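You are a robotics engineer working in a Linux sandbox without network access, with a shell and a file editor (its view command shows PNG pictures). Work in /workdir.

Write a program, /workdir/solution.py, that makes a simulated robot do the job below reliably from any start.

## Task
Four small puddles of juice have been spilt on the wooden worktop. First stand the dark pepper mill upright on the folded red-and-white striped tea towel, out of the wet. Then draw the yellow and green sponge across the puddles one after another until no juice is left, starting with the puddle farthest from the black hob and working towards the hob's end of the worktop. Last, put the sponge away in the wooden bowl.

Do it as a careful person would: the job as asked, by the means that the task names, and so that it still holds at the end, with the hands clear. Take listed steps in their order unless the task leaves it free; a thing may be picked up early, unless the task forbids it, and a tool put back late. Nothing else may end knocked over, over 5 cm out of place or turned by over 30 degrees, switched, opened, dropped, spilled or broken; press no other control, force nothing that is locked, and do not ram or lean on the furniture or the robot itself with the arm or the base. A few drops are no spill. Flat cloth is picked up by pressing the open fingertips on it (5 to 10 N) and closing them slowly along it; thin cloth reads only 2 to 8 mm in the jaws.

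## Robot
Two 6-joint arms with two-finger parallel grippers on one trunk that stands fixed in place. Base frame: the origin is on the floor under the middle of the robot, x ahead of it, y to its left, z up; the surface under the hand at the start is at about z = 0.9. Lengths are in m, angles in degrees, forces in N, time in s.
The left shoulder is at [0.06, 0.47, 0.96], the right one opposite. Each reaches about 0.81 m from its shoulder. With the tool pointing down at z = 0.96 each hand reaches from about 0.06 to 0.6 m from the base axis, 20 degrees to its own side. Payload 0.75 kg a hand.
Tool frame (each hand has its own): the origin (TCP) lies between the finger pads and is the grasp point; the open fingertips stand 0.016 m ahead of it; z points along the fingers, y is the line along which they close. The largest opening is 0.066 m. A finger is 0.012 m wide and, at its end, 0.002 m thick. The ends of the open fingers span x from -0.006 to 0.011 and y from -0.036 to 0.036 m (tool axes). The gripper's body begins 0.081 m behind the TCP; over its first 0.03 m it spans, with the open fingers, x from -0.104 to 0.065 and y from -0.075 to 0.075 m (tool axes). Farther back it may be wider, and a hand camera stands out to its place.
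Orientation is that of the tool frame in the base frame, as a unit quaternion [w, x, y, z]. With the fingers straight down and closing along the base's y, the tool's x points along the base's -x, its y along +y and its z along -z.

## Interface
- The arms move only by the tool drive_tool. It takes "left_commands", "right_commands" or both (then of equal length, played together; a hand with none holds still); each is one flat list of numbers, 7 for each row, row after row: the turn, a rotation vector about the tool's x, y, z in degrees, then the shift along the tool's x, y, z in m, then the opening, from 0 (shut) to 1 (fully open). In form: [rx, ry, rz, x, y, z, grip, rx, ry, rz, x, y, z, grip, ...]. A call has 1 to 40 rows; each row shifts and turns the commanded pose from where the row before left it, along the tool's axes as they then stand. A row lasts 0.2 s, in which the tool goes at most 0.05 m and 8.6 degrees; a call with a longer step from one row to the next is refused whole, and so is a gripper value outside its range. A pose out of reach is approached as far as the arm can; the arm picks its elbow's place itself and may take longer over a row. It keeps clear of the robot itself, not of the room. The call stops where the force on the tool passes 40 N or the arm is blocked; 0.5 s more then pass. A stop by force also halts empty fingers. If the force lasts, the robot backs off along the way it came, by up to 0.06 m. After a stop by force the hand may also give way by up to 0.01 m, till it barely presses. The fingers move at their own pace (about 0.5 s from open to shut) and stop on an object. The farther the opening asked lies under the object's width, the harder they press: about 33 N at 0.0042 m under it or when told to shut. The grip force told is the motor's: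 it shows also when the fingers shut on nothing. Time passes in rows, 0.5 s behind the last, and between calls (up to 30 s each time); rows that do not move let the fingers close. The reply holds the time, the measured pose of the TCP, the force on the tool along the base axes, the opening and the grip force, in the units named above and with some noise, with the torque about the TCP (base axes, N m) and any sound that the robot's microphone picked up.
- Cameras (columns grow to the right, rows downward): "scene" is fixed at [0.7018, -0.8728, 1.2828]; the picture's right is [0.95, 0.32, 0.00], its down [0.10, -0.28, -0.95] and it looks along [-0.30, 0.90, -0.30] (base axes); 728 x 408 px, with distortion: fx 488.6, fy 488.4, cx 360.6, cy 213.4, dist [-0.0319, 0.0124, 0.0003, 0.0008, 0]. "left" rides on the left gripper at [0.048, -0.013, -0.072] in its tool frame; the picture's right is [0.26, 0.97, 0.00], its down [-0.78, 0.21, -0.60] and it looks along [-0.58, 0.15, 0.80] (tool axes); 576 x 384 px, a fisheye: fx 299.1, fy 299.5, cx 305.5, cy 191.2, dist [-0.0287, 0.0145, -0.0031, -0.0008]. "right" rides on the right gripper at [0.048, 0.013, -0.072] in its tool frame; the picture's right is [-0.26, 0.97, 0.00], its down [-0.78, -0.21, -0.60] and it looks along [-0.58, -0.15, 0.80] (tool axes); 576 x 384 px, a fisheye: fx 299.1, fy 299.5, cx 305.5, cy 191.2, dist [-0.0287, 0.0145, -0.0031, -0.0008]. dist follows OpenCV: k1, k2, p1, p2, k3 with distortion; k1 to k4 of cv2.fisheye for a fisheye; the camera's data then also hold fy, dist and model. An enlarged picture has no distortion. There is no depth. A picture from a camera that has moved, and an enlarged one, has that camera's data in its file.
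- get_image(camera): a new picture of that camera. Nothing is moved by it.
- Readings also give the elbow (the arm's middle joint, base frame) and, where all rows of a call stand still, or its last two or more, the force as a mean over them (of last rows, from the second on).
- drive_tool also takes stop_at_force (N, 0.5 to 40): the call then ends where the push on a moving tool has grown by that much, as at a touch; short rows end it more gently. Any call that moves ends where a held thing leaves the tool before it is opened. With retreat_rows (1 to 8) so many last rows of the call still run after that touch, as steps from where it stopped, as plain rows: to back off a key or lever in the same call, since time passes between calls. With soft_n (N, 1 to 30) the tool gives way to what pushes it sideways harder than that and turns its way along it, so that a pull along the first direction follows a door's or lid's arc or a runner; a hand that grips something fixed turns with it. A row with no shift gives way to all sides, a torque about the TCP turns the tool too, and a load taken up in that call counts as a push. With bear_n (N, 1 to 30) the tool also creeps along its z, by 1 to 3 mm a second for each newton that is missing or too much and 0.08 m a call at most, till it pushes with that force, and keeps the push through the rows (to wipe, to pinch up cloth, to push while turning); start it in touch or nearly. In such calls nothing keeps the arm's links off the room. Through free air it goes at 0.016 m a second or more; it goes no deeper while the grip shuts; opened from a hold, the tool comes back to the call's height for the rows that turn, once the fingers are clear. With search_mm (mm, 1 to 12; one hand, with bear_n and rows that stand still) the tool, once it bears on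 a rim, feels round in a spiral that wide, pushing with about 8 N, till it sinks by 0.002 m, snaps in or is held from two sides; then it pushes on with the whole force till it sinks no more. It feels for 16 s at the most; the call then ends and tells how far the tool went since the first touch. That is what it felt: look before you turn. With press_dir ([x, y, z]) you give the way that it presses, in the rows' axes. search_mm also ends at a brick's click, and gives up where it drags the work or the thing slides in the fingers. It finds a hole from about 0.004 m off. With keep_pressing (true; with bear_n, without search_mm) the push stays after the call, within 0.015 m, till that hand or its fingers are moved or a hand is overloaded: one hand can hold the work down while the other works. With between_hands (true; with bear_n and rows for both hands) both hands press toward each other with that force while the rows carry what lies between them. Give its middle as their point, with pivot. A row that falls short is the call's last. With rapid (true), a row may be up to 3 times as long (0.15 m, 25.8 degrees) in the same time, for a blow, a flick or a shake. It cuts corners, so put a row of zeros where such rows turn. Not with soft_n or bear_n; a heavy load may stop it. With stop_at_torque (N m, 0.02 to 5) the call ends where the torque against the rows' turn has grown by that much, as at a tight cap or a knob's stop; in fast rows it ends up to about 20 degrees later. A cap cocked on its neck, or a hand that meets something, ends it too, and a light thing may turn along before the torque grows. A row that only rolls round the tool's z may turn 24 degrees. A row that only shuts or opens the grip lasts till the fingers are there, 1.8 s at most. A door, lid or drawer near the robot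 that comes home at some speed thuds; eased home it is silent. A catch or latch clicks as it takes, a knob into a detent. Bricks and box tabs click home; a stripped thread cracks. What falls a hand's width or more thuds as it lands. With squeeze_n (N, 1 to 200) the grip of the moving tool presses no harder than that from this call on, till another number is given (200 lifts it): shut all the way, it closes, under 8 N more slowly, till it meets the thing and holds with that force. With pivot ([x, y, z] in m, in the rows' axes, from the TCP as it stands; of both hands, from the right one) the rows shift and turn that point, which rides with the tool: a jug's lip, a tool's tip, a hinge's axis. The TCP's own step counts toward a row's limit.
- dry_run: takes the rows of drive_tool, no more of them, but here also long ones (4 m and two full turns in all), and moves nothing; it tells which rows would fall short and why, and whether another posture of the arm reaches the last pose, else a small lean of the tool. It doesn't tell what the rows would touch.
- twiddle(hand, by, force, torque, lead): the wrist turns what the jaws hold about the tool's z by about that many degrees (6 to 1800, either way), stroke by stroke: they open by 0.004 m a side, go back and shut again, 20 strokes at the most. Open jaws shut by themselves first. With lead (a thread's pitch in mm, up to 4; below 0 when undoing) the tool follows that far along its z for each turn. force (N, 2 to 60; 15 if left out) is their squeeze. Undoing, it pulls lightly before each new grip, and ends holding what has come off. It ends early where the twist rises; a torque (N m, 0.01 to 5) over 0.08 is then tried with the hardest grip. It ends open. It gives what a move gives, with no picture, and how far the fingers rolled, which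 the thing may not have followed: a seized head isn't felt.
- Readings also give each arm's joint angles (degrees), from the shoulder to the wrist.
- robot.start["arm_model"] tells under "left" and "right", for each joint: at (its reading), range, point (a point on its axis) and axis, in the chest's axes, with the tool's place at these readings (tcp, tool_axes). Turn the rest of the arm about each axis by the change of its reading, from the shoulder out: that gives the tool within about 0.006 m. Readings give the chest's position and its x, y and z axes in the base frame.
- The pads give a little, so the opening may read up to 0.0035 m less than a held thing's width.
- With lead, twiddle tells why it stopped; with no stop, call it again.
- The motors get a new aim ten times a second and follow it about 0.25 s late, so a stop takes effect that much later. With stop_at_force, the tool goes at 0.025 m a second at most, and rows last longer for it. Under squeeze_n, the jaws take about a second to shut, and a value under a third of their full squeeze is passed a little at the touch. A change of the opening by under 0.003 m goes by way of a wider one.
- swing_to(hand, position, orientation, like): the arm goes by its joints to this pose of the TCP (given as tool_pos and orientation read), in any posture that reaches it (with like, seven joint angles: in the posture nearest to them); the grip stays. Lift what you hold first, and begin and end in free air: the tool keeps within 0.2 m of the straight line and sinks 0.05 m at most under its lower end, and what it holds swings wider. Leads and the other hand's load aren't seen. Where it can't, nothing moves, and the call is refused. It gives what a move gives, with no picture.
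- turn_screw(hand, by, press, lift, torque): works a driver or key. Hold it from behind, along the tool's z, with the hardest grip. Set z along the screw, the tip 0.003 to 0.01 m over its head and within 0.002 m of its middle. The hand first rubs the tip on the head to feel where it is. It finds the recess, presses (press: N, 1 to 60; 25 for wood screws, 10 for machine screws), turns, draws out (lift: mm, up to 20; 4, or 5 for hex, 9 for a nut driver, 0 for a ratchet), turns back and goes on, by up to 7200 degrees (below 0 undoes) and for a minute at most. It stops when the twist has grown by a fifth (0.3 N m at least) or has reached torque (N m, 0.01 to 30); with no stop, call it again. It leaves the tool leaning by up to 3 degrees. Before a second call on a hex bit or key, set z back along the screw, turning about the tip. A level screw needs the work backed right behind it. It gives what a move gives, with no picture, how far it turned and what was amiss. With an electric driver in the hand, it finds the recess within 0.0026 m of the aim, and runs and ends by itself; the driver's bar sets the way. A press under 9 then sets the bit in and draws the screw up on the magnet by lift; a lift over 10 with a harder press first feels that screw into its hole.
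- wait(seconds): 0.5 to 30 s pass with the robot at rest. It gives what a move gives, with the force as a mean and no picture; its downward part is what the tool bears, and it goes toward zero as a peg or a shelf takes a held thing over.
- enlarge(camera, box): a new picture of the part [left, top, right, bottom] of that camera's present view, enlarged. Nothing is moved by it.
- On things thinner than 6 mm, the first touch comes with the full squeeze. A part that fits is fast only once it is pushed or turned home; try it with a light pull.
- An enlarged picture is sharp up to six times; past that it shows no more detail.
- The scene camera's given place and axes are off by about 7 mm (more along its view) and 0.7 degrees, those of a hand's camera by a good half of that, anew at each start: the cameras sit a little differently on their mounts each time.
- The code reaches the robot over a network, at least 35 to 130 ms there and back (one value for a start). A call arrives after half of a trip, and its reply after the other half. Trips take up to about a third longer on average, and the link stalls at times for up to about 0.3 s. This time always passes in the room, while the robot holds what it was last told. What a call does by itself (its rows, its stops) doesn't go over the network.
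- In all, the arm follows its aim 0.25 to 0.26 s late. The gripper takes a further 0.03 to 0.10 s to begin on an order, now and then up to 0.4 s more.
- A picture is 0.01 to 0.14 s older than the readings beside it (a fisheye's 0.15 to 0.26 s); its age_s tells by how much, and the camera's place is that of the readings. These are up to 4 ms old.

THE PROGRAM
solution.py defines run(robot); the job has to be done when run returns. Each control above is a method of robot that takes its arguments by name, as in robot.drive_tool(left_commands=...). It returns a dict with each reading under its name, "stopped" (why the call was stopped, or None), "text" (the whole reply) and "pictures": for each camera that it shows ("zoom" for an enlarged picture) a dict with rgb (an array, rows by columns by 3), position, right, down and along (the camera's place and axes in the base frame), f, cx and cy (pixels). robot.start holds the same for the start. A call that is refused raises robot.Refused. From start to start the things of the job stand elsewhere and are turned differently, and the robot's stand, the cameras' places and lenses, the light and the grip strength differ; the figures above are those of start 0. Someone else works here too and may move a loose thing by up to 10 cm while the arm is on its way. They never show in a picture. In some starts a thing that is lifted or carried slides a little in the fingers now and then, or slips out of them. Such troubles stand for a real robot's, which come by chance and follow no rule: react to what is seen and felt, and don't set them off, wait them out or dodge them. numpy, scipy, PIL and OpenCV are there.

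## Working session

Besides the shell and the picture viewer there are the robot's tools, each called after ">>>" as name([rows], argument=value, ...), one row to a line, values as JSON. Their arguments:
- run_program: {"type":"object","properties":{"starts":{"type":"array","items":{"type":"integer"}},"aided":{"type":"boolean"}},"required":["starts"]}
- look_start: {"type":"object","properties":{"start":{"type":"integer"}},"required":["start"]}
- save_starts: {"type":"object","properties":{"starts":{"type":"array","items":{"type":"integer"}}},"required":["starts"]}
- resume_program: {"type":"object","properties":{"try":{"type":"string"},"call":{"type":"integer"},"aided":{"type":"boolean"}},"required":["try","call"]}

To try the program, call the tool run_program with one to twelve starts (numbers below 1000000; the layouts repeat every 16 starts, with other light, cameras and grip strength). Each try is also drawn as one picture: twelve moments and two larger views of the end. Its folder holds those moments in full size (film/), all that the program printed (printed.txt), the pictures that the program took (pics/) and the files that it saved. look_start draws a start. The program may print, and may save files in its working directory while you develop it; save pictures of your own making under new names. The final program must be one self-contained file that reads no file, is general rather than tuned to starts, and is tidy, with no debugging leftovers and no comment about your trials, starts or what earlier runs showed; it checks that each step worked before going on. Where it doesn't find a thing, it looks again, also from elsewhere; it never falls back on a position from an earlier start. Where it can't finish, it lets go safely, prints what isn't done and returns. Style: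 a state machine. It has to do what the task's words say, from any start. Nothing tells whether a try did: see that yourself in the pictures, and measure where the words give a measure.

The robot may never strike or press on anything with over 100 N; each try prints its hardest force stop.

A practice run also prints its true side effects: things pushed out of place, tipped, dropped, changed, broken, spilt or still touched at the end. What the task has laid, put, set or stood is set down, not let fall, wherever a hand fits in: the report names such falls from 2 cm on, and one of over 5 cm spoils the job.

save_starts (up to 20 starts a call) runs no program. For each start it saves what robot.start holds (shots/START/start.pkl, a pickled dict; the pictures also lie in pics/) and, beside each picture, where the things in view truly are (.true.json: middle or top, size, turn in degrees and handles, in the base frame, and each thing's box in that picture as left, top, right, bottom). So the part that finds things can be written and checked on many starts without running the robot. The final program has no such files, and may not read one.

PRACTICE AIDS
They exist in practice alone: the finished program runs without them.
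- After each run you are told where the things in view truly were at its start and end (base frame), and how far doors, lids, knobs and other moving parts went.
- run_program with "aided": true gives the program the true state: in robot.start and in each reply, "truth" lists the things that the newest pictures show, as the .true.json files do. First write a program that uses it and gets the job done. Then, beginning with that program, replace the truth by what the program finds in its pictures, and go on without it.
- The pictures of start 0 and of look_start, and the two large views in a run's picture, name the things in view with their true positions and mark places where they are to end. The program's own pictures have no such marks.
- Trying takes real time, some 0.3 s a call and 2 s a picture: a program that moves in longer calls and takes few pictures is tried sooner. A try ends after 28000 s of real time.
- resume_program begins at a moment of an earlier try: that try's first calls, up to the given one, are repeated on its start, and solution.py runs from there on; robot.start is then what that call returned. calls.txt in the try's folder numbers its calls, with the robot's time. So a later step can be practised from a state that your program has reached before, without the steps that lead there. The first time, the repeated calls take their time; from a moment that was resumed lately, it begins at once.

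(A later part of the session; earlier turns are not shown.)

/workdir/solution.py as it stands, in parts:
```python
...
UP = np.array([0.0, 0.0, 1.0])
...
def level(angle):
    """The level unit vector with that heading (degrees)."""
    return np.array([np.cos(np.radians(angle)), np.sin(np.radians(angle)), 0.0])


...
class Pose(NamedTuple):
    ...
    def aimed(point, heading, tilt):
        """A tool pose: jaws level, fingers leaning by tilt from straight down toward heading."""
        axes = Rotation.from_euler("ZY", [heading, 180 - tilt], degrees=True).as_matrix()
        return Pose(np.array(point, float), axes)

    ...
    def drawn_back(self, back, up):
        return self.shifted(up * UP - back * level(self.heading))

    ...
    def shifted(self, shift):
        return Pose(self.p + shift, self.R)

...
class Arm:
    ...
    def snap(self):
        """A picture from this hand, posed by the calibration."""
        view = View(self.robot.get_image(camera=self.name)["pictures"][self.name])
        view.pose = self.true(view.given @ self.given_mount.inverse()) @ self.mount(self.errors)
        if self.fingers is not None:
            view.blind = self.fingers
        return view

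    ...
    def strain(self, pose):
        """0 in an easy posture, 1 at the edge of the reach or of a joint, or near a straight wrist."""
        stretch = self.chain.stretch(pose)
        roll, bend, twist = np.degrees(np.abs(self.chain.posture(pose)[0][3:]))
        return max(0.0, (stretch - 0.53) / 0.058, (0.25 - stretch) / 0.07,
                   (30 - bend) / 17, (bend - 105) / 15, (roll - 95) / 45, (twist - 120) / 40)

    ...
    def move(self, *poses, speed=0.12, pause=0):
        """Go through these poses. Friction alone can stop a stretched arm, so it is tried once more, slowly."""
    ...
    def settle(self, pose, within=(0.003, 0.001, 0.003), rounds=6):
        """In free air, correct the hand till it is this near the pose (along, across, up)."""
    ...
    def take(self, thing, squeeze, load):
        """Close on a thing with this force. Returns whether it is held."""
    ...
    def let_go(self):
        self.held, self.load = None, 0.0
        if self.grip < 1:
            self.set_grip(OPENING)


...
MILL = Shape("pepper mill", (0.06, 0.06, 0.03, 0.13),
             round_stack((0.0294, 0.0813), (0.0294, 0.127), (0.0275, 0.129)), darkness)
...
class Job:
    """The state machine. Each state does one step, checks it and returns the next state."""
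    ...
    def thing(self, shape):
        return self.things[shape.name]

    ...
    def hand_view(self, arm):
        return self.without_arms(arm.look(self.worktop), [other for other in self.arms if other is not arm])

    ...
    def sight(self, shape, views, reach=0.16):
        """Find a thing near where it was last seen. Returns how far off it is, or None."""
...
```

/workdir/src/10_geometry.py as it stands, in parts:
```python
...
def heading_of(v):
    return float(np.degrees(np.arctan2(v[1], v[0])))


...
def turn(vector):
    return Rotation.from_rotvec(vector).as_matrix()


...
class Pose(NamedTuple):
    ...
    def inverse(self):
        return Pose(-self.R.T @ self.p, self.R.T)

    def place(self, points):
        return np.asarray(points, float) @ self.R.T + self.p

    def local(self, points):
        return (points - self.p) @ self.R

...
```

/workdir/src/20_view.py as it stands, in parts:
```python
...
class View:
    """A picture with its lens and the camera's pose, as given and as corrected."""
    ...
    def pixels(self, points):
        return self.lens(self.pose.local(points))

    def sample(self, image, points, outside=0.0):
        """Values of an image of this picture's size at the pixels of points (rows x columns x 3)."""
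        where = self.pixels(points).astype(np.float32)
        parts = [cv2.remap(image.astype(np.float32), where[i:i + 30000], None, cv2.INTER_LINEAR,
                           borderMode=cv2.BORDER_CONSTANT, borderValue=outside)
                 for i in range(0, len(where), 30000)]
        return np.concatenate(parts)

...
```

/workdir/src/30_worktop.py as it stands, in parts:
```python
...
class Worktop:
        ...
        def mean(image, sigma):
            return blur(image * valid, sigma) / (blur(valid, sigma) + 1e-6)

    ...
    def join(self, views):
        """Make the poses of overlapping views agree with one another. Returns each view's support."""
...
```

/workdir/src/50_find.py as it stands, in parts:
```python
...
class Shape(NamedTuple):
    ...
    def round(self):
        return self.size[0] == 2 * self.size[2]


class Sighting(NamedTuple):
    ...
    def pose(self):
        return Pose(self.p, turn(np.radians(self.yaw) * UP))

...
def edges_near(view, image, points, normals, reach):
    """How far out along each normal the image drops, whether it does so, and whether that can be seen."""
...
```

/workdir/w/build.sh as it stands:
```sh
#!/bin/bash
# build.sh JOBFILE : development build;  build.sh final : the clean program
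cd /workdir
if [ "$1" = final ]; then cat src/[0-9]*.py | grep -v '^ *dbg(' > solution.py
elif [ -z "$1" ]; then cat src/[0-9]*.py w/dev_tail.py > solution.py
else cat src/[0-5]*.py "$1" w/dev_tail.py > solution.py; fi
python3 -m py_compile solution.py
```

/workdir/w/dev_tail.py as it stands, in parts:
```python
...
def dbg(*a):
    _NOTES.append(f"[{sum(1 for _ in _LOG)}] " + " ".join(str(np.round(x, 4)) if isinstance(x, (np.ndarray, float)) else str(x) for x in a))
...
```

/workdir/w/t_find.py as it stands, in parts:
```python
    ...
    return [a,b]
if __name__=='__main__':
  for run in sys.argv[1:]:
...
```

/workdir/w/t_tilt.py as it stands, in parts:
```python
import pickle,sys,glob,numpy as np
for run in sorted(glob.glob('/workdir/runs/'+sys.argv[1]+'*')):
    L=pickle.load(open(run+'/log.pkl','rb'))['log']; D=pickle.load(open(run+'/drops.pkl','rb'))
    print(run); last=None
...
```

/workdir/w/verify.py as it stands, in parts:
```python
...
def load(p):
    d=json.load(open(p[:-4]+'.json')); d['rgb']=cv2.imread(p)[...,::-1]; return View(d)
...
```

```bash
cd /workdir && cat > w/mill_data.py <<'EOF'

def peek(job, arm, name): return ""
def grip_mill(self):
    arm, data = self.left, []
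    base = self.plan
    arm.move(base.drawn_back(0.062, 0.025), speed=0.08, pause=2)
    self.sight(MILL, [self.hand_view(arm)])
    for h, tilt, back in ((0.063, 42, 0), (0.063, 58, 0.003), (0.08, 50, -0.004), (0.085, 36, 0), (0.1, 42, 0), (0.105, 55, -0.006), (0.105, 66, -0.003), (0.108, 28, -0.004), (0.11, 18, 0)):
        mill = self.thing(MILL)
        g = Pose.aimed(mill.p + h * UP - back * level(base.heading), base.heading, tilt)
        if arm.strain(g) > 1.1: continue
        arm.move(g.shifted(-0.055 * g.R[:, 2] + 0.01 * UP), speed=0.08)
        arm.settle(g.shifted(-0.055 * g.R[:, 2] + 0.01 * UP))
        arm.move(g, speed=0.05, pause=1)
        arm.take(mill, 200, 0.0)
        view = arm.snap()
        data.append(dict(call=len(_LOG) - 1, pose=tuple(view.pose), tool=tuple(arm.pose), p=mill.p, blind=np.packbits(view.blind), combo=(h, tilt, back)))
        _pickle.dump(data, open("held.pkl", "wb"))
        arm.let_go()
        arm.move(g.shifted(-0.065 * g.R[:, 2] + 0.01 * UP), speed=0.06, pause=2)
        self.sight(MILL, [self.hand_view(arm)])
Job.grip_mill = grip_mill
EOF
w/build.sh && cat w/mill_data.py >> solution.py
```

```text
(no output)
```

>>> run_program(starts=[303,308,311,314,315,300], aided=true)

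```text
start 303: the program ran to its end; ended at 162 s after 88 calls; force stops 0; side effects: none; picture: runs/053_start303/film.png
truly, at the start (base frame, m): pepper mill middle [0.582, 0.122, 0.937], turned -40.0 degrees; folded tea towel middle [0.395, 0.262, 0.908], turned 123.0 degrees; sponge middle [0.571, -0.17, 0.916]; wooden bowl middle [0.485, -0.428, 0.931], turned 175.0 degrees
truly, at the end (base frame, m): pepper mill middle [0.586, 0.121, 0.937], turned -38.0 degrees; folded tea towel middle [0.395, 0.262, 0.908], turned 123.0 degrees; sponge middle [0.571, -0.17, 0.916]; wooden bowl middle [0.485, -0.428, 0.931], turned 175.0 degrees; head of the pepper mill middle [0.586, 0.121, 1.004], turned to -2.0 degrees (shut 0.0, open 360.0); tied bunch of rosemary middle [0.661, 0.175, 1.055], turned -92.0 degrees; faceted glass middle [0.672, 0.163, 0.948], turned -40.0 degrees; big steel bowl of curd cheese middle [0.823, 0.044, 0.942], turned -90.0 degrees; tablespoon in the cheese middle [0.903, 0.12, 0.966], turned -144.0 degrees; kitchen scale tare button middle [0.534, -0.675, 0.919], slid to -0.0 (shut 0.0, open 0.002)
truly, parts that move: kitchen scale tare button slides from 0 (shut) to 2 (open) mm: -0 at the start, -0 to -0 on the way, -0 at the end; head of the pepper mill turns from 0 (shut) to 360 (open) degrees: 0 at the start, -2.4 to 0 on the way, -2 at the end
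Not done: the pepper mill is not on the towel; not all juice is wiped up; the sponge is not in the bowl.

start 308: the program ran to its end; ended at 174 s after 91 calls; force stops 0; side effects: none; picture: runs/053_start308/film.png
truly, at the start (base frame, m): pepper mill middle [0.582, 0.272, 0.937], turned -40.0 degrees; folded tea towel middle [0.395, 0.482, 0.908], turned 166.0 degrees; sponge middle [0.596, -0.048, 0.916]; wooden bowl middle [0.572, -0.246, 0.931], turned -86.0 degrees
truly, at the end (base frame, m): pepper mill middle [0.585, 0.268, 0.937], turned -42.0 degrees; folded tea towel middle [0.395, 0.482, 0.908], turned 166.0 degrees; sponge middle [0.596, -0.048, 0.916]; wooden bowl middle [0.572, -0.246, 0.931], turned -86.0 degrees; head of the pepper mill middle [0.585, 0.268, 1.004], turned to 2.1 degrees (shut 0.0, open 360.0); tied bunch of rosemary middle [0.659, 0.323, 1.055], turned -89.0 degrees; top of the pepper mill middle [0.585, 0.268, 0.972], turned -42.0 degrees; faceted glass middle [0.672, 0.313, 0.948], turned -40.0 degrees; big steel bowl of curd cheese middle [0.823, 0.193, 0.942], turned -90.0 degrees; tablespoon in the cheese middle [0.903, 0.269, 0.966], turned -144.0 degrees; kitchen scale tare button middle [0.534, -0.525, 0.919], slid to -0.0 (shut 0.0, open 0.002); ramekin middle [0.57, -0.66, 0.923], turned -90.0 degrees; kitchen scale middle [0.62, -0.47, 0.909], turned -90.0 degrees
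truly, parts that move: head of the pepper mill turns from 0 (shut) to 360 (open) degrees: 0 at the start, 0 to 2.1 on the way, 2.1 at the end; kitchen scale tare button slides from 0 (shut) to 2 (open) mm: -0 at the start, -0 to -0 on the way, -0 at the end
Not done: the pepper mill is not on the towel; not all juice is wiped up; the sponge is not in the bowl.

start 311: the program ran to its end; ended at 168 s after 89 calls; force stops 0; side effects: none; picture: runs/053_start311/film.png
truly, at the start (base frame, m): pepper mill middle [0.582, 0.222, 0.937], turned -40.0 degrees; folded tea towel middle [0.423, 0.383, 0.908], turned 159.0 degrees; sponge middle [0.577, -0.051, 0.916]; wooden bowl middle [0.585, -0.23, 0.931], turned -90.0 degrees
truly, at the end (base frame, m): pepper mill middle [0.588, 0.223, 0.937], turned -38.0 degrees; folded tea towel middle [0.423, 0.383, 0.908], turned 159.0 degrees; sponge middle [0.577, -0.051, 0.916]; wooden bowl middle [0.585, -0.23, 0.931], turned -90.0 degrees; head of the pepper mill middle [0.588, 0.223, 1.004], turned to 0.1 degrees (shut 0.0, open 360.0); tied bunch of rosemary middle [0.658, 0.273, 1.056], turned -88.0 degrees; faceted glass middle [0.672, 0.263, 0.948], turned -40.0 degrees; big steel bowl of curd cheese middle [0.823, 0.144, 0.942], turned -90.0 degrees; tablespoon in the cheese middle [0.903, 0.22, 0.966], turned -144.0 degrees; kitchen scale tare button middle [0.534, -0.575, 0.919], slid to -0.0 (shut 0.0, open 0.002); kitchen scale middle [0.62, -0.52, 0.909], turned -90.0 degrees; ramekin middle [0.57, -0.71, 0.923], turned -90.0 degrees
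truly, parts that move: kitchen scale tare button slides from 0 (shut) to 2 (open) mm: -0 at the start, -0 to -0 on the way, -0 at the end; head of the pepper mill turns from 0 (shut) to 360 (open) degrees: 0 at the start, -1 to 0.1 on the way, 0.1 at the end
Not done: the pepper mill is not on the towel; not all juice is wiped up; the sponge is not in the bowl.

start 314: the program ran to its end; ended at 168 s after 90 calls; force stops 0; side effects: none; picture: runs/053_start314/film.png
truly, at the start (base frame, m): pepper mill middle [0.582, 0.222, 0.937], turned -40.0 degrees; folded tea towel middle [0.335, 0.4, 0.908], turned -99.0 degrees; sponge middle [0.541, -0.086, 0.916]; wooden bowl middle [0.489, -0.314, 0.931], turned 101.0 degrees
truly, at the end (base frame, m): pepper mill middle [0.586, 0.222, 0.937], turned -39.0 degrees; folded tea towel middle [0.335, 0.4, 0.908], turned -99.0 degrees; sponge middle [0.541, -0.086, 0.916]; wooden bowl middle [0.489, -0.314, 0.931], turned 101.0 degrees; head of the pepper mill middle [0.586, 0.222, 1.004], turned to -0.9 degrees (shut 0.0, open 360.0); tied bunch of rosemary middle [0.662, 0.276, 1.055], turned -94.0 degrees; faceted glass middle [0.672, 0.263, 0.948], turned -40.0 degrees; big steel bowl of curd cheese middle [0.823, 0.143, 0.942], turned -90.0 degrees; tablespoon in the cheese middle [0.903, 0.219, 0.966], turned -144.0 degrees; kitchen scale tare button middle [0.534, -0.575, 0.919], slid to -0.0 (shut 0.0, open 0.002); ramekin middle [0.57, -0.71, 0.923], turned -90.0 degrees; kitchen scale middle [0.62, -0.52, 0.909], turned -90.0 degrees
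truly, parts that move: head of the pepper mill turns from 0 (shut) to 360 (open) degrees: 0 at the start, -0.9 to 0 on the way, -0.9 at the end; kitchen scale tare button slides from 0 (shut) to 2 (open) mm: -0 at the start, -0 to -0 on the way, -0 at the end
Not done: the pepper mill is not on the towel; not all juice is wiped up; the sponge is not in the bowl.

start 315: the program ran to its end; ended at 174 s after 90 calls; force stops 0; side effects: none; picture: runs/053_start315/film.png
truly, at the start (base frame, m): pepper mill middle [0.582, 0.272, 0.937], turned -40.0 degrees; folded tea towel middle [0.357, 0.408, 0.908], turned -158.0 degrees; sponge middle [0.618, 0.003, 0.916]; wooden bowl middle [0.584, -0.244, 0.931], turned -89.0 degrees
truly, at the end (base frame, m): pepper mill middle [0.588, 0.272, 0.937], turned -39.0 degrees; folded tea towel middle [0.357, 0.408, 0.908], turned -158.0 degrees; sponge middle [0.618, 0.003, 0.916]; wooden bowl middle [0.584, -0.244, 0.931], turned -89.0 degrees; head of the pepper mill middle [0.588, 0.272, 1.004], turned to -0.8 degrees (shut 0.0, open 360.0); tied bunch of rosemary middle [0.658, 0.323, 1.055], turned -87.0 degrees; faceted glass middle [0.672, 0.313, 0.948], turned -40.0 degrees; big steel bowl of curd cheese middle [0.823, 0.194, 0.942], turned -90.0 degrees; tablespoon in the cheese middle [0.903, 0.27, 0.966], turned -144.0 degrees; kitchen scale tare button middle [0.534, -0.525, 0.919], slid to -0.0 (shut 0.0, open 0.002); ramekin middle [0.57, -0.66, 0.923], turned -90.0 degrees; kitchen scale middle [0.62, -0.47, 0.909], turned -90.0 degrees
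truly, parts that move: head of the pepper mill turns from 0 (shut) to 360 (open) degrees: 0 at the start, -1 to 0.1 on the way, -0.8 at the end; kitchen scale tare button slides from 0 (shut) to 2 (open) mm: -0 at the start, -0 to -0 on the way, -0 at the end
Not done: the pepper mill is not on the towel; not all juice is wiped up; the sponge is not in the bowl.

start 300: the program ran to its end; ended at 171 s after 91 calls; force stops 0; side effects: none; picture: runs/053_start300/film.png
truly, at the start (base frame, m): pepper mill middle [0.582, 0.222, 0.937], turned -40.0 degrees; folded tea towel middle [0.38, 0.301, 0.908], turned 75.0 degrees; sponge middle [0.63, 0.003, 0.916]; wooden bowl middle [0.564, -0.306, 0.931], turned -41.0 degrees
truly, at the end (base frame, m): pepper mill middle [0.587, 0.222, 0.937], turned -37.0 degrees; folded tea towel middle [0.38, 0.301, 0.908], turned 75.0 degrees; sponge middle [0.63, 0.003, 0.916]; wooden bowl middle [0.564, -0.306, 0.931], turned -41.0 degrees; head of the pepper mill middle [0.587, 0.222, 1.004], turned to -3.1 degrees (shut 0.0, open 360.0); tied bunch of rosemary middle [0.662, 0.276, 1.055], turned -94.0 degrees; faceted glass middle [0.672, 0.263, 0.948], turned -40.0 degrees; big steel bowl of curd cheese middle [0.823, 0.144, 0.942], turned -90.0 degrees; tablespoon in the cheese middle [0.903, 0.22, 0.966], turned -144.0 degrees; kitchen scale tare button middle [0.534, -0.575, 0.919], slid to -0.0 (shut 0.0, open 0.002); ramekin middle [0.57, -0.71, 0.923], turned -90.0 degrees; kitchen scale middle [0.62, -0.52, 0.909], turned -90.0 degrees
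truly, parts that move: kitchen scale tare button slides from 0 (shut) to 2 (open) mm: -0 at the start, -0 to -0 on the way, -0 at the end; head of the pepper mill turns from 0 (shut) to 360 (open) degrees: 0 at the start, -3.1 to 0 on the way, -3.1 at the end
Not done: the pepper mill is not on the towel; not all juice is wiped up; the sponge is not in the bowl.
```

```bash
cd /workdir && cat > w/t_held.py <<'EOF'
import pickle,sys,glob,numpy as np,cv2
sys.path.insert(0,'/workdir')
ns={}
exec(''.join(open(f).read() for f in sorted(glob.glob('/workdir/src/[0-5]*.py')))+'\ndef dbg(*a): pass\n',ns); globals().update(ns)
def view_of(L,d):
    r=L[d['call']][2]; pic=dict(r['pictures']['left']); pic['rgb']=cv2.imdecode(pic['rgb'],1)
    v=View(pic); v.pose=Pose(*d['pose']); v.blind=np.unpackbits(d['blind'])[:v.blind.size].reshape(v.blind.shape)>0
    return v,{x['name']:x for x in r['truth']}
def samples(prefix,name='held.pkl'):
    for run in sorted(glob.glob('/workdir/runs/'+prefix+'*')):
        L=pickle.load(open(run+'/log.pkl','rb'))['log']
        for d in pickle.load(open(run+'/'+name,'rb')):
            yield (run[-3:],d,*view_of(L,d))
if __name__=='__main__':
    t=[]
    for run,d,v,tr in samples('053'):
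        i=cv2.resize(v.rgb[...,::-1],(240,160),interpolation=cv2.INTER_AREA); m=tr.get('pepper mill')
        cv2.putText(i,f"{run} {d['combo'][:2]} {m and m['tilt']}",(2,12),0,0.4,(255,0,0),1); t.append(i)
    while len(t)%8: t.append(0*t[0])
    cv2.imwrite('/workdir/w/a.png',np.vstack([np.hstack(t[i:i+8]) for i in range(0,len(t),8)]))
EOF
python3 w/t_held.py
```

```text
(no output)
```

View /workdir/w/a.png

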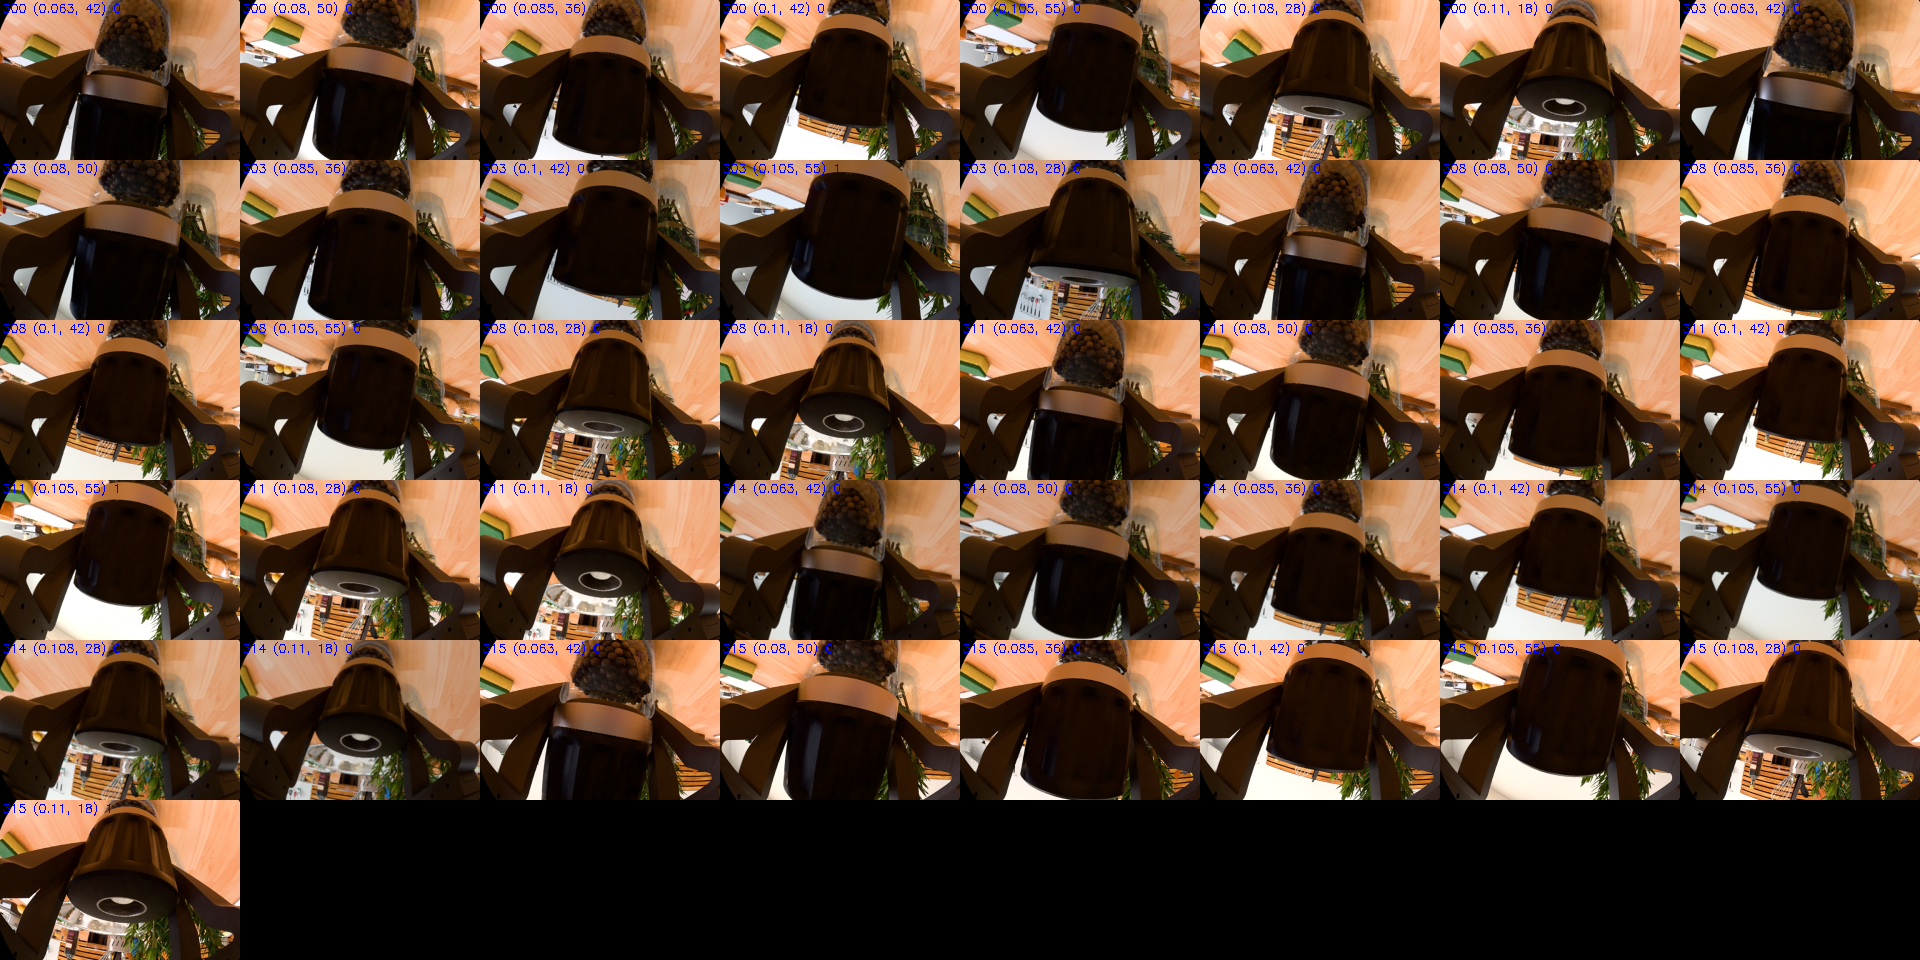

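```bash
cd /workdir && cat > w/t_lean.py <<'EOF'
from t_held import *
import time
BAND=MILL.corners[0,2]; RAD=0.0294
def mill_in_hand(view, tool, foot, wide=55, out_sd=0.005, debug=None):
    light = np.log(view.red)
    def ring(foot, angles, heights):
        facing = heading_of(foot.local(view.pose.p))
        side = np.array([RAD*level(facing+a) for a in angles])
        return foot.place(np.asarray(heights)[:,None,None]*UP+side)
    heights=np.arange(0.01,0.11,0.001)
    prof=np.median(view.sample(light, ring(foot, range(-24,25,6), heights)),1)
    contrast=[prof[i-6:i-1].min()-prof[i+2:i+16].max() for i in range(6,len(prof)-16)]
    if max(contrast)<0.6: return None
    foot=foot@Pose((heights[6+np.argmax(contrast)]-BAND)*UP,np.eye(3))
    hold=tool.inverse()@foot
    def moved(x):
        return tool@Pose(np.zeros(3),turn([0,x[0],0]))@Pose(np.zeros(3),turn(x[4]*np.cross([0,1,0],hold.R[:,2])))@hold.shifted(x[1]*hold.R[:,2]+x[2]*np.cross([0,1,0],hold.R[:,2])+[0,x[3],0])
    x=np.zeros(5); spread=np.array([0.3,0.02,out_sd,0.002,0.02])
    for w,reach in ((30,0.004),(42,0.003),(wide,0.002),(wide,0.0015)):
        f=moved(x)
        pts=ring(f,np.linspace(-w,w,25),[BAND])[0]
        down=np.tile(-f.R[:,2],(len(pts),1))
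        shift,found,_=edges_near(view,-light,pts,down,reach)
        if found.sum()<8: return None
        px=view.pixels((pts+shift[:,None]*down)[found])
        def res(x):
            arc=view.pixels(ring(moved(x),np.linspace(-68,68,35),[BAND])[0]); arc=arc[np.argsort(arc[:,0])]
            return np.r_[(np.interp(px[:,0],*arc.T)-px[:,1])/0.7, x/spread]
        fit=least_squares(res,x,loss='soft_l1',x_scale=spread); x=fit.x
    if debug is not None: debug.append((px,x,found.sum(),np.abs(fit.fun[:-5]).mean()))
    return moved(x)
if __name__=='__main__':
  S=list(samples('053'))
  for wide,sd in ((55,0.005),(62,0.005),(48,0.003)):
    E=[]; t0=time.time(); tiles=[]
    for run,d,v,tr in S:
        tool=Pose(*d['tool'])
        nominal=Pose.aimed(np.array([0,0,0.063])-0.001*level(0),0,42).inverse()
        D=[]
        f=mill_in_hand(v,tool,tool@nominal,wide,sd,D)
        if f is None: print(run,d['combo'],'none'); continue
        ax=f.R[:,2]; pitch=np.degrees(np.arcsin(ax@level(tool.heading))); roll=np.degrees(np.arcsin(ax@tool.R[:,1]))
        e=(pitch,roll,(f.p[2]-0.9)*1000,(f.p-d['p'])@level(tool.heading)*1000); E.append(e)
        if wide==55: print(run,d['combo'],np.round(e,1),D[0][2],round(D[0][3],2), (D[0][1][2:4]*1000).round(1))
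    print(wide,sd,np.mean(E,0).round(1),np.std(E,0).round(1),np.abs(E).max(0).round(1),(time.time()-t0)/len(S))
EOF
cd w && python3 t_lean.py
```

```text
300 (0.063, 42, 0) [ 0.1  0.2 -0.2  1. ] 24 0.2 [-1.5  0.6]
300 (0.08, 50, -0.004) [ 0.1  0.  -1.2  6.2] 20 0.3 [0.2 1.3]
300 (0.085, 36, 0) [-0.4  0.9  1.6  0.4] 22 0.35 [-2.7 -0.3]
300 (0.1, 42, 0) [ 0.3  0.2  0.1 -0.7] 25 0.16 [-2.9 -0.2]
300 (0.105, 55, -0.006) [ 0.1  0.1  0.6 -0.7] 25 0.13 [-8.7 -0.5]
300 (0.108, 28, -0.004) [-0.8  0.9  0.1  2.3] 24 0.56 [-4.3 -0.1]
300 (0.11, 18, 0) [ 3.9  0.1 -6.3 -3.7] 23 0.88 [2.6 0.6]
303 (0.063, 42, 0) [-0.  -0.1 -0.1  3.1] 25 0.24 [-0.2 -0. ]
303 (0.08, 50, -0.004) [ 1.3  1.1 -0.6  3.2] 20 0.32 [-2.7 -0.6]
303 (0.085, 36, 0) [-1.4  0.5  2.5  1. ] 19 0.16 [-4.9  0. ]
303 (0.1, 42, 0) [ 0.5  0.5 -0.3 -0.8] 25 0.16 [-3.6 -0.2]
303 (0.105, 55, -0.006) [-0.2 -0.7  0.4 -1. ] 25 0.24 [-10.9  -0.4]
303 (0.108, 28, -0.004) [ 12.4  -0.6  -9.6 -12.7] 25 0.51 [5.7 1.4]
308 (0.063, 42, 0) [-0.6  0.   0.4  4.2] 25 0.26 [0.5 0.2]
308 (0.08, 50, -0.004) [ 1.2  0.6 -0.9  3.8] 21 0.32 [-1.1  0.2]
308 (0.085, 36, 0) [ 1.1  0.4  0.1 -1.9] 22 0.28 [-3.   0.4]
308 (0.1, 42, 0) [ 0.6  0.   1.1 -1.7] 25 0.16 [-3.5 -0.2]
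308 (0.105, 55, -0.006) [ 0.7  0.4  0.8 -2.1] 25 0.15 [-10.1   0.1]
308 (0.108, 28, -0.004) [ 3.3  1.6 -6.1 -1.8] 25 1.03 [-1.2  0.9]
308 (0.11, 18, 0) [-0.7  0.4 -1.2  1.3] 24 0.72 [-0.7  0.2]
311 (0.063, 42, 0) [-0.   0.4 -0.   2.8] 25 0.26 [-0.6 -0.3]
311 (0.08, 50, -0.004) [ 0.6 -0.  -1.1  6. ] 21 0.32 [0.4 2. ]
311 (0.085, 36, 0) [ 0.6  0.8  1.3 -2. ] 21 0.13 [-4.9  0.5]
311 (0.1, 42, 0) [ 1.3  0.4  0.4 -3.1] 25 0.15 [-3.   0.5]
311 (0.105, 55, -0.006) [ 0.8  1.4  0.7 -2.4] 25 0.21 [-10.1   0.6]
311 (0.108, 28, -0.004) [  3.5   0.3 -13.9   3. ] 23 1.29 [5.4 1.4]
311 (0.11, 18, 0) [ 2.7  0.4 -1.7 -4.1] 25 1.03 [-1.   0.8]
314 (0.063, 42, 0) [-0.2  0.  -0.4  5.7] 25 0.46 [ 2.4 -0.1]
314 (0.08, 50, -0.004) [ 0.9 -0.1 -1.9  7.5] 21 0.3 [1.3 3. ]
314 (0.085, 36, 0) [ 1.9  0.5 -1.2 -0.9] 23 0.22 [-0.6  0.1]
314 (0.1, 42, 0) [-0.1  0.1  1.  -1.1] 25 0.22 [-4.5 -0.2]
314 (0.105, 55, -0.006) [ 0.6  0.5  0.2 -0.9] 25 0.25 [-8.3  0.4]
314 (0.108, 28, -0.004) [ 0.2 -0.1  1.6 -0.8] 25 0.23 [-4.8  0.1]
314 (0.11, 18, 0) [ 1.6 -0.1 -3.9 -1.3] 23 0.57 [1.5 0.5]
315 (0.063, 42, 0) [ 0.4  0.3 -0.2  0.5] 23 0.64 [-3.6  0.5]
315 (0.08, 50, -0.004) [ 1.6  0.4 -1.8  5. ] 20 0.4 [0.2 1.2]
315 (0.085, 36, 0) [0.2 0.2 1.  0.3] 21 0.12 [-3.1  0.2]
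315 (0.1, 42, 0) [ 0.2  0.2  0.9 -1.4] 25 0.19 [-3.7  0.6]
315 (0.105, 55, -0.006) [ 0.   0.2  0.8 -1.2] 25 0.22 [-10.1   0.3]
315 (0.108, 28, -0.004) [  0.   -0.  -11.5   7.8] 22 1.33 [4.  1.6]
315 (0.11, 18, 0) [-2.   0.4 -4.4  4. ] 20 0.73 [-0.7  1. ]
55 0.005 [ 0.9  0.3 -1.3  0.6] [2.2 0.4 3.5 3.7] [12.4  1.6 13.9 12.7] 0.36309559752301473
62 0.005 [ 1.1  0.3 -1.5  0.1] [2.  0.7 3.4 3.6] [ 8.4  4.  12.3  8.1] 0.4616571810187363
48 0.003 [ 2.   0.4 -2.4  0.1] [1.5 0.8 2.7 3.4] [ 5.8  3.9 13.2  7. ] 0.45913700359623605
```

```bash
cd /workdir/w && cat > t_lean2.py <<'EOF'
from t_held import *
import time
def mill_in_hand(view, tool, hold, debug=None, out_sd=0.006, wide=55):
    radius, band = MILL.corners[:, 0].max(), MILL.corners[0, 2]
    light, spread = np.log(view.red), np.array([0.3, out_sd, 0.002, 0.03])
    facing = heading_of((tool @ hold).local(view.pose.p))

    def slid(x):
        return Pose(np.zeros(3), turn([0, x[0], 0])) @ hold @ Pose(x[1:], np.eye(3))

    def arc(x, angle, count):
        angles = np.radians(facing + np.linspace(-angle, angle, count))
        return (tool @ slid(x)).place(np.c_[radius * np.cos(angles), radius * np.sin(angles), np.full(count, band)])

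    def options(pitch):
        x, rises = np.array([pitch, 0, 0, 0]), np.arange(-0.075, 0.03, 0.001)
        profile = np.median(view.sample(light, arc(x, 30, 11) + rises[:, None, None] * (tool @ slid(x)).R[:, 2]), 1)
        return [(profile[i - 5:i - 1].min() - profile[i + 2:i + 16].max(), x + [0, 0, 0, rises[i]]) for i in range(5, len(rises) - 16)]

    contrast, x = max(options(0.0), key=lambda o: o[0])
    if contrast < 0.6: return None
    for angle, reach in STAGES:
        points = arc(x, angle, 25)
        down = np.tile(-(tool @ slid(x)).R[:, 2], (25, 1))
        shift, found, _ = edges_near(view, -light, points, down, reach)
        u, v = view.pixels((points + shift[:, None] * down)[found]).T
        def misfit(x):
            model = view.pixels(arc(x, 68, 35))
            return np.r_[np.interp(u, *model[model[:, 0].argsort()].T) - v, x / spread]
        fit = least_squares(misfit, x, loss='soft_l1', x_scale=spread); x = fit.x
    if debug is not None: debug.append((u, v, x, found.sum(), np.abs(fit.fun[:-4]).mean(), view.pixels(arc(x,68,35)),contrast))
    return slid(x)
if __name__=='__main__':
  S=list(samples('053'))
  for STAGES in (((30,0.004),(42,0.003),(55,0.002),(55,0.0015)),((25,0.002),(35,0.002),(45,0.002),(55,0.002),(55,0.0015))):
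    E=[]; t0=time.time(); tiles=[]
    for run,d,v,tr in S:
        tool=Pose(*d['tool'])
        nominal=Pose.aimed(np.array([0,0,0.063])-0.001*level(0),0,42).inverse()
        D=[]
        f=mill_in_hand(v,tool,nominal,D)
        if f is None: print(run,d['combo'],'none'); continue
        f=tool@f
        ax=f.R[:,2]; pitch=np.degrees(np.arcsin(ax@level(tool.heading)))
        e=(pitch,(f.p[2]-0.9)*1000,(f.p-d['p'])@level(tool.heading)*1000); E.append(e)
        if abs(pitch)>2.5 or abs(e[1])>4:
            print(run,d['combo'],np.round(e,1),D[0][3],round(D[0][4],2), (D[0][2][1:]*1000).round(1),D[0][6])
            i=(255*(v.rgb[:200,130:450,::-1]/255.)**0.6).astype(np.uint8); i=cv2.resize(i,None,fx=2,fy=2)
            for a,b in D[0][5]: cv2.circle(i,(int((a-130)*2),int(b*2)),1,(0,255,0),-1)
            for a,b in zip(*D[0][:2]): cv2.circle(i,(int((a-130)*2),int(b*2)),2,(0,0,255),-1)
            tiles.append(i)
    print(STAGES,np.mean(E,0).round(1),np.std(E,0).round(1),np.abs(E).max(0).round(1),(time.time()-t0)/len(S))
  tiles=(tiles+[np.zeros((400,640,3),np.uint8)]*6)[:6]
  cv2.imwrite('a.png',np.vstack([np.hstack(tiles[:3]),np.hstack(tiles[3:])]))
EOF
python3 t_lean2.py
```

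```text
300 (0.108, 28, -0.004) [  3.5 -15.    5.1] 24 1.03 [  7.3   1.3 -57.4] 1.4914331
303 (0.108, 28, -0.004) [  9.9  -6.9 -10.5] 25 0.4 [  2.5   1.1 -47. ] 1.6076686
308 (0.11, 18, 0) [ 1.1 -4.1 -0.4] 22 0.4 [  1.    0.3 -49.5] 1.1171322
311 (0.085, 36, 0) [-1.6  4.1 -1.3] 20 0.12 [ -7.5   0.4 -19. ] 1.7111452
311 (0.108, 28, -0.004) [ 2.4 -5.4 -0.9] 23 0.64 [ -1.2   0.6 -46.5] 1.4415455
311 (0.11, 18, 0) [ 3.6 -2.9 -5. ] 25 0.84 [ -0.2   0.8 -47.2] 1.1244917
315 (0.108, 28, -0.004) [-1.2 -9.9  8.8] 22 0.94 [  2.5   1.4 -52.3] 1.3082585
((30, 0.004), (42, 0.003), (55, 0.002), (55, 0.0015)) [ 0.4 -0.8  0.6] [1.9 3.5 3.6] [ 9.9 15.  10.5] 0.17911352180853124
300 (0.108, 28, -0.004) [ 2.7 -0.1 -3.9] 25 0.27 [ -4.   -0.2 -43.1] 1.4914331
300 (0.11, 18, 0) [-2.5 -8.3  7.9] 20 0.67 [  1.4   0.7 -52.2] 1.1706669
303 (0.108, 28, -0.004) [ 11.6  -8.9 -12. ] 25 0.45 [  4.7   1.3 -49.1] 1.6076686
308 (0.108, 28, -0.004) [ 4.9 -1.8 -7.5] 24 0.26 [ -4.3   0.4 -45.4] 1.4201283
308 (0.11, 18, 0) [-2.5 -4.2  5.6] 21 0.51 [  0.    0.9 -49.8] 1.1171322
311 (0.085, 36, 0) [-1.9  4.4 -1.2] 20 0.12 [ -7.8   0.4 -18.7] 1.7111452
311 (0.108, 28, -0.004) [ 6.5 -3.1 -9.6] 25 0.4 [ -2.2   0.6 -44.9] 1.4415455
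311 (0.11, 18, 0) [-2.4 -6.   6.4] 21 0.61 [ -0.4   0.6 -50.3] 1.1244917
314 (0.11, 18, 0) [-5.5 -0.8  9.1] 21 0.48 [ -1.4   0.1 -43.7] 1.2033029
315 (0.11, 18, 0) [-0.  -8.4  2.3] 21 0.68 [  1.4   1.3 -51.8] 1.0113635
((25, 0.002), (35, 0.002), (45, 0.002), (55, 0.002), (55, 0.0015)) [ 0.3 -0.5  0.4] [2.6 2.9 4.3] [11.6  8.9 12. ] 0.14162721285005894
```

View /workdir/w/a.png

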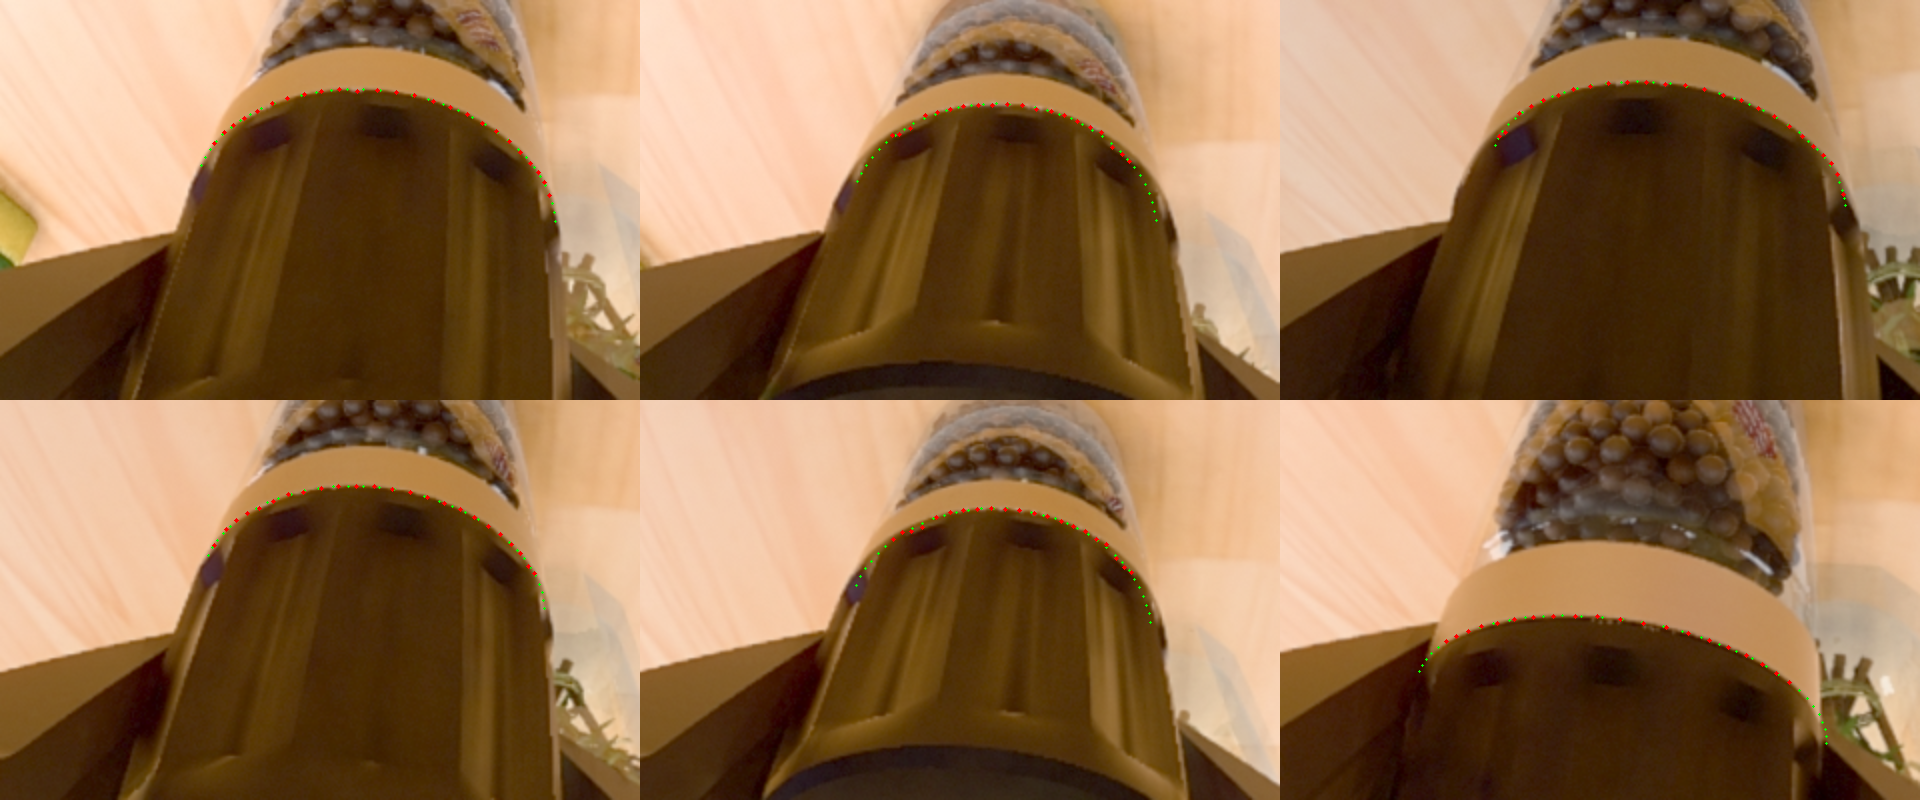

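```bash
cd /workdir/w && sed -i 's/edges_near(view, -light, points, down, reach)/edges_near(view, -view.red \/ 100, points, down, reach)/' t_lean2.py && sed -i 's/  for STAGES in .*/  for STAGES in (((30,0.004),(42,0.003),(55,0.002),(55,0.0015)),((30,0.004),(45,0.004),(55,0.003),(55,0.003)),((30,0.004),(45,0.004),(60,0.003),(60,0.003)),((30,0.003),(45,0.003),(55,0.003))):/' t_lean2.py && python3 t_lean2.py
```

```text
300 (0.085, 36, 0) [-2.7  4.3  0.8] 21 0.17 [ -5.4  -0.5 -18.1] 1.8396425
300 (0.11, 18, 0) [ 4.1 -0.5 -7.1] 25 0.16 [ -0.9  -0.  -44.4] 1.1706669
303 (0.108, 28, -0.004) [ 2.6 -0.5 -2.5] 25 0.38 [ -3.9   0.  -39.8] 1.6076686
308 (0.108, 28, -0.004) [ 3.2 -0.3 -5.8] 25 0.19 [ -5.9   0.3 -43.6] 1.4201283
308 (0.11, 18, 0) [ 4.3  0.  -7.9] 25 0.29 [ -0.5   0.2 -45.7] 1.1171322
311 (0.11, 18, 0) [  7.7  -2.7 -12. ] 25 0.29 [  0.8   0.5 -47.7] 1.1244917
314 (0.11, 18, 0) [ 3.4 -0.8 -6.3] 25 0.19 [ -0.2   0.1 -43.3] 1.2033029
315 (0.11, 18, 0) [ 4.2 -1.4 -7.5] 25 0.37 [ -0.5   0.3 -45.1] 1.0113635
((30, 0.004), (42, 0.003), (55, 0.002), (55, 0.0015)) [ 0.8  0.6 -1.4] [1.9 1.4 3.2] [ 7.7  4.3 12. ] 0.15422627984023676
300 (0.085, 36, 0) [-2.1  4.4 -0.8] 20 0.16 [ -6.1  -0.4 -18. ] 1.8396425
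300 (0.108, 28, -0.004) [ 4.1 -2.  -5.2] 25 0.39 [ -2.5  -0.1 -45.1] 1.4914331
300 (0.11, 18, 0) [ 3.   0.7 -5.9] 25 0.17 [ -1.8  -0.1 -43.1] 1.1706669
303 (0.108, 28, -0.004) [ 2.6 -0.6 -2.4] 25 0.43 [ -3.8   0.  -39.9] 1.6076686
308 (0.11, 18, 0) [ 3.4  1.1 -7. ] 25 0.33 [ -1.3   0.2 -44.5] 1.1171322
311 (0.108, 28, -0.004) [ 3.5 -0.5 -6.3] 25 0.33 [ -4.8   0.4 -41.9] 1.4415455
311 (0.11, 18, 0) [ 5.6 -1.2 -9.2] 25 0.37 [ -0.7   0.4 -45.9] 1.1244917
314 (0.108, 28, -0.004) [-2.4  4.3  1.7] 25 0.22 [ -6.9  -0.1 -36.3] 1.5332432
314 (0.11, 18, 0) [ 6.2 -3.  -9.7] 25 0.29 [  1.8   0.2 -45.7] 1.2033029
315 (0.108, 28, -0.004) [ 2.6  1.  -4.3] 25 0.24 [ -3.5   0.3 -41.5] 1.3082585
315 (0.11, 18, 0) [ 5.5 -1.2 -9.7] 25 0.48 [ -0.2   0.4 -45.1] 1.0113635
((30, 0.004), (45, 0.004), (55, 0.003), (55, 0.003)) [ 0.8  0.5 -1.4] [2.  1.5 3.5] [6.2 4.4 9.7] 0.15152213050097954
300 (0.085, 36, 0) [-2.4  4.4  0.1] 18 0.15 [ -5.8  -0.5 -18. ] 1.8396425
300 (0.108, 28, -0.004) [ 4.2 -1.7 -5.6] 25 0.34 [ -2.7  -0.  -44.8] 1.4914331
300 (0.11, 18, 0) [ 4.6 -1.3 -7.6] 25 0.26 [ -0.3   0.  -45.2] 1.1706669
303 (0.108, 28, -0.004) [ 3.1 -1.2 -2.8] 25 0.5 [ -3.3  -0.  -40.5] 1.6076686
308 (0.108, 28, -0.004) [ 4.7 -1.4 -7.7] 25 0.4 [ -4.8   0.3 -44.9] 1.4201283
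308 (0.11, 18, 0) [  8.8  -4.2 -13.2] 25 0.41 [  3.5   0.5 -50.3] 1.1171322
311 (0.108, 28, -0.004) [  8.5  -4.9 -11.9] 25 0.46 [ -0.4   0.7 -47. ] 1.4415455
311 (0.11, 18, 0) [ 5.9 -1.4 -9.7] 25 0.3 [ -0.5   0.3 -46.2] 1.1244917
315 (0.11, 18, 0) [  8.2  -2.5 -13.4] 25 0.69 [  1.4   0.4 -46.7] 1.0113635
((30, 0.004), (45, 0.004), (60, 0.003), (60, 0.003)) [ 1.2  0.1 -1.8] [2.7 1.8 4.4] [ 8.8  4.9 13.4] 0.1562023046540051
300 (0.11, 18, 0) [ 3.4 -0.  -6.1] 25 0.22 [ -1.3  -0.1 -43.8] 1.1706669
303 (0.108, 28, -0.004) [ 4.4 -2.1 -4.6] 25 0.42 [ -2.5   0.2 -41.6] 1.6076686
308 (0.11, 18, 0) [ 3.2  0.7 -6.5] 25 0.23 [ -1.2   0.1 -44.9] 1.1171322
311 (0.11, 18, 0) [  9.6  -4.2 -14.4] 25 0.26 [  2.4   0.6 -49.4] 1.1244917
314 (0.11, 18, 0) [ 6.4 -3.3 -9.9] 25 0.3 [  2.    0.2 -46. ] 1.2033029
315 (0.108, 28, -0.004) [-2.5  4.8  2.2] 25 0.2 [ -6.2  -0.  -37.4] 1.3082585
((30, 0.003), (45, 0.003), (55, 0.003)) [ 0.9  0.4 -1.1] [2.1 1.6 3.8] [ 9.6  4.8 14.4] 0.10477478911237019
```

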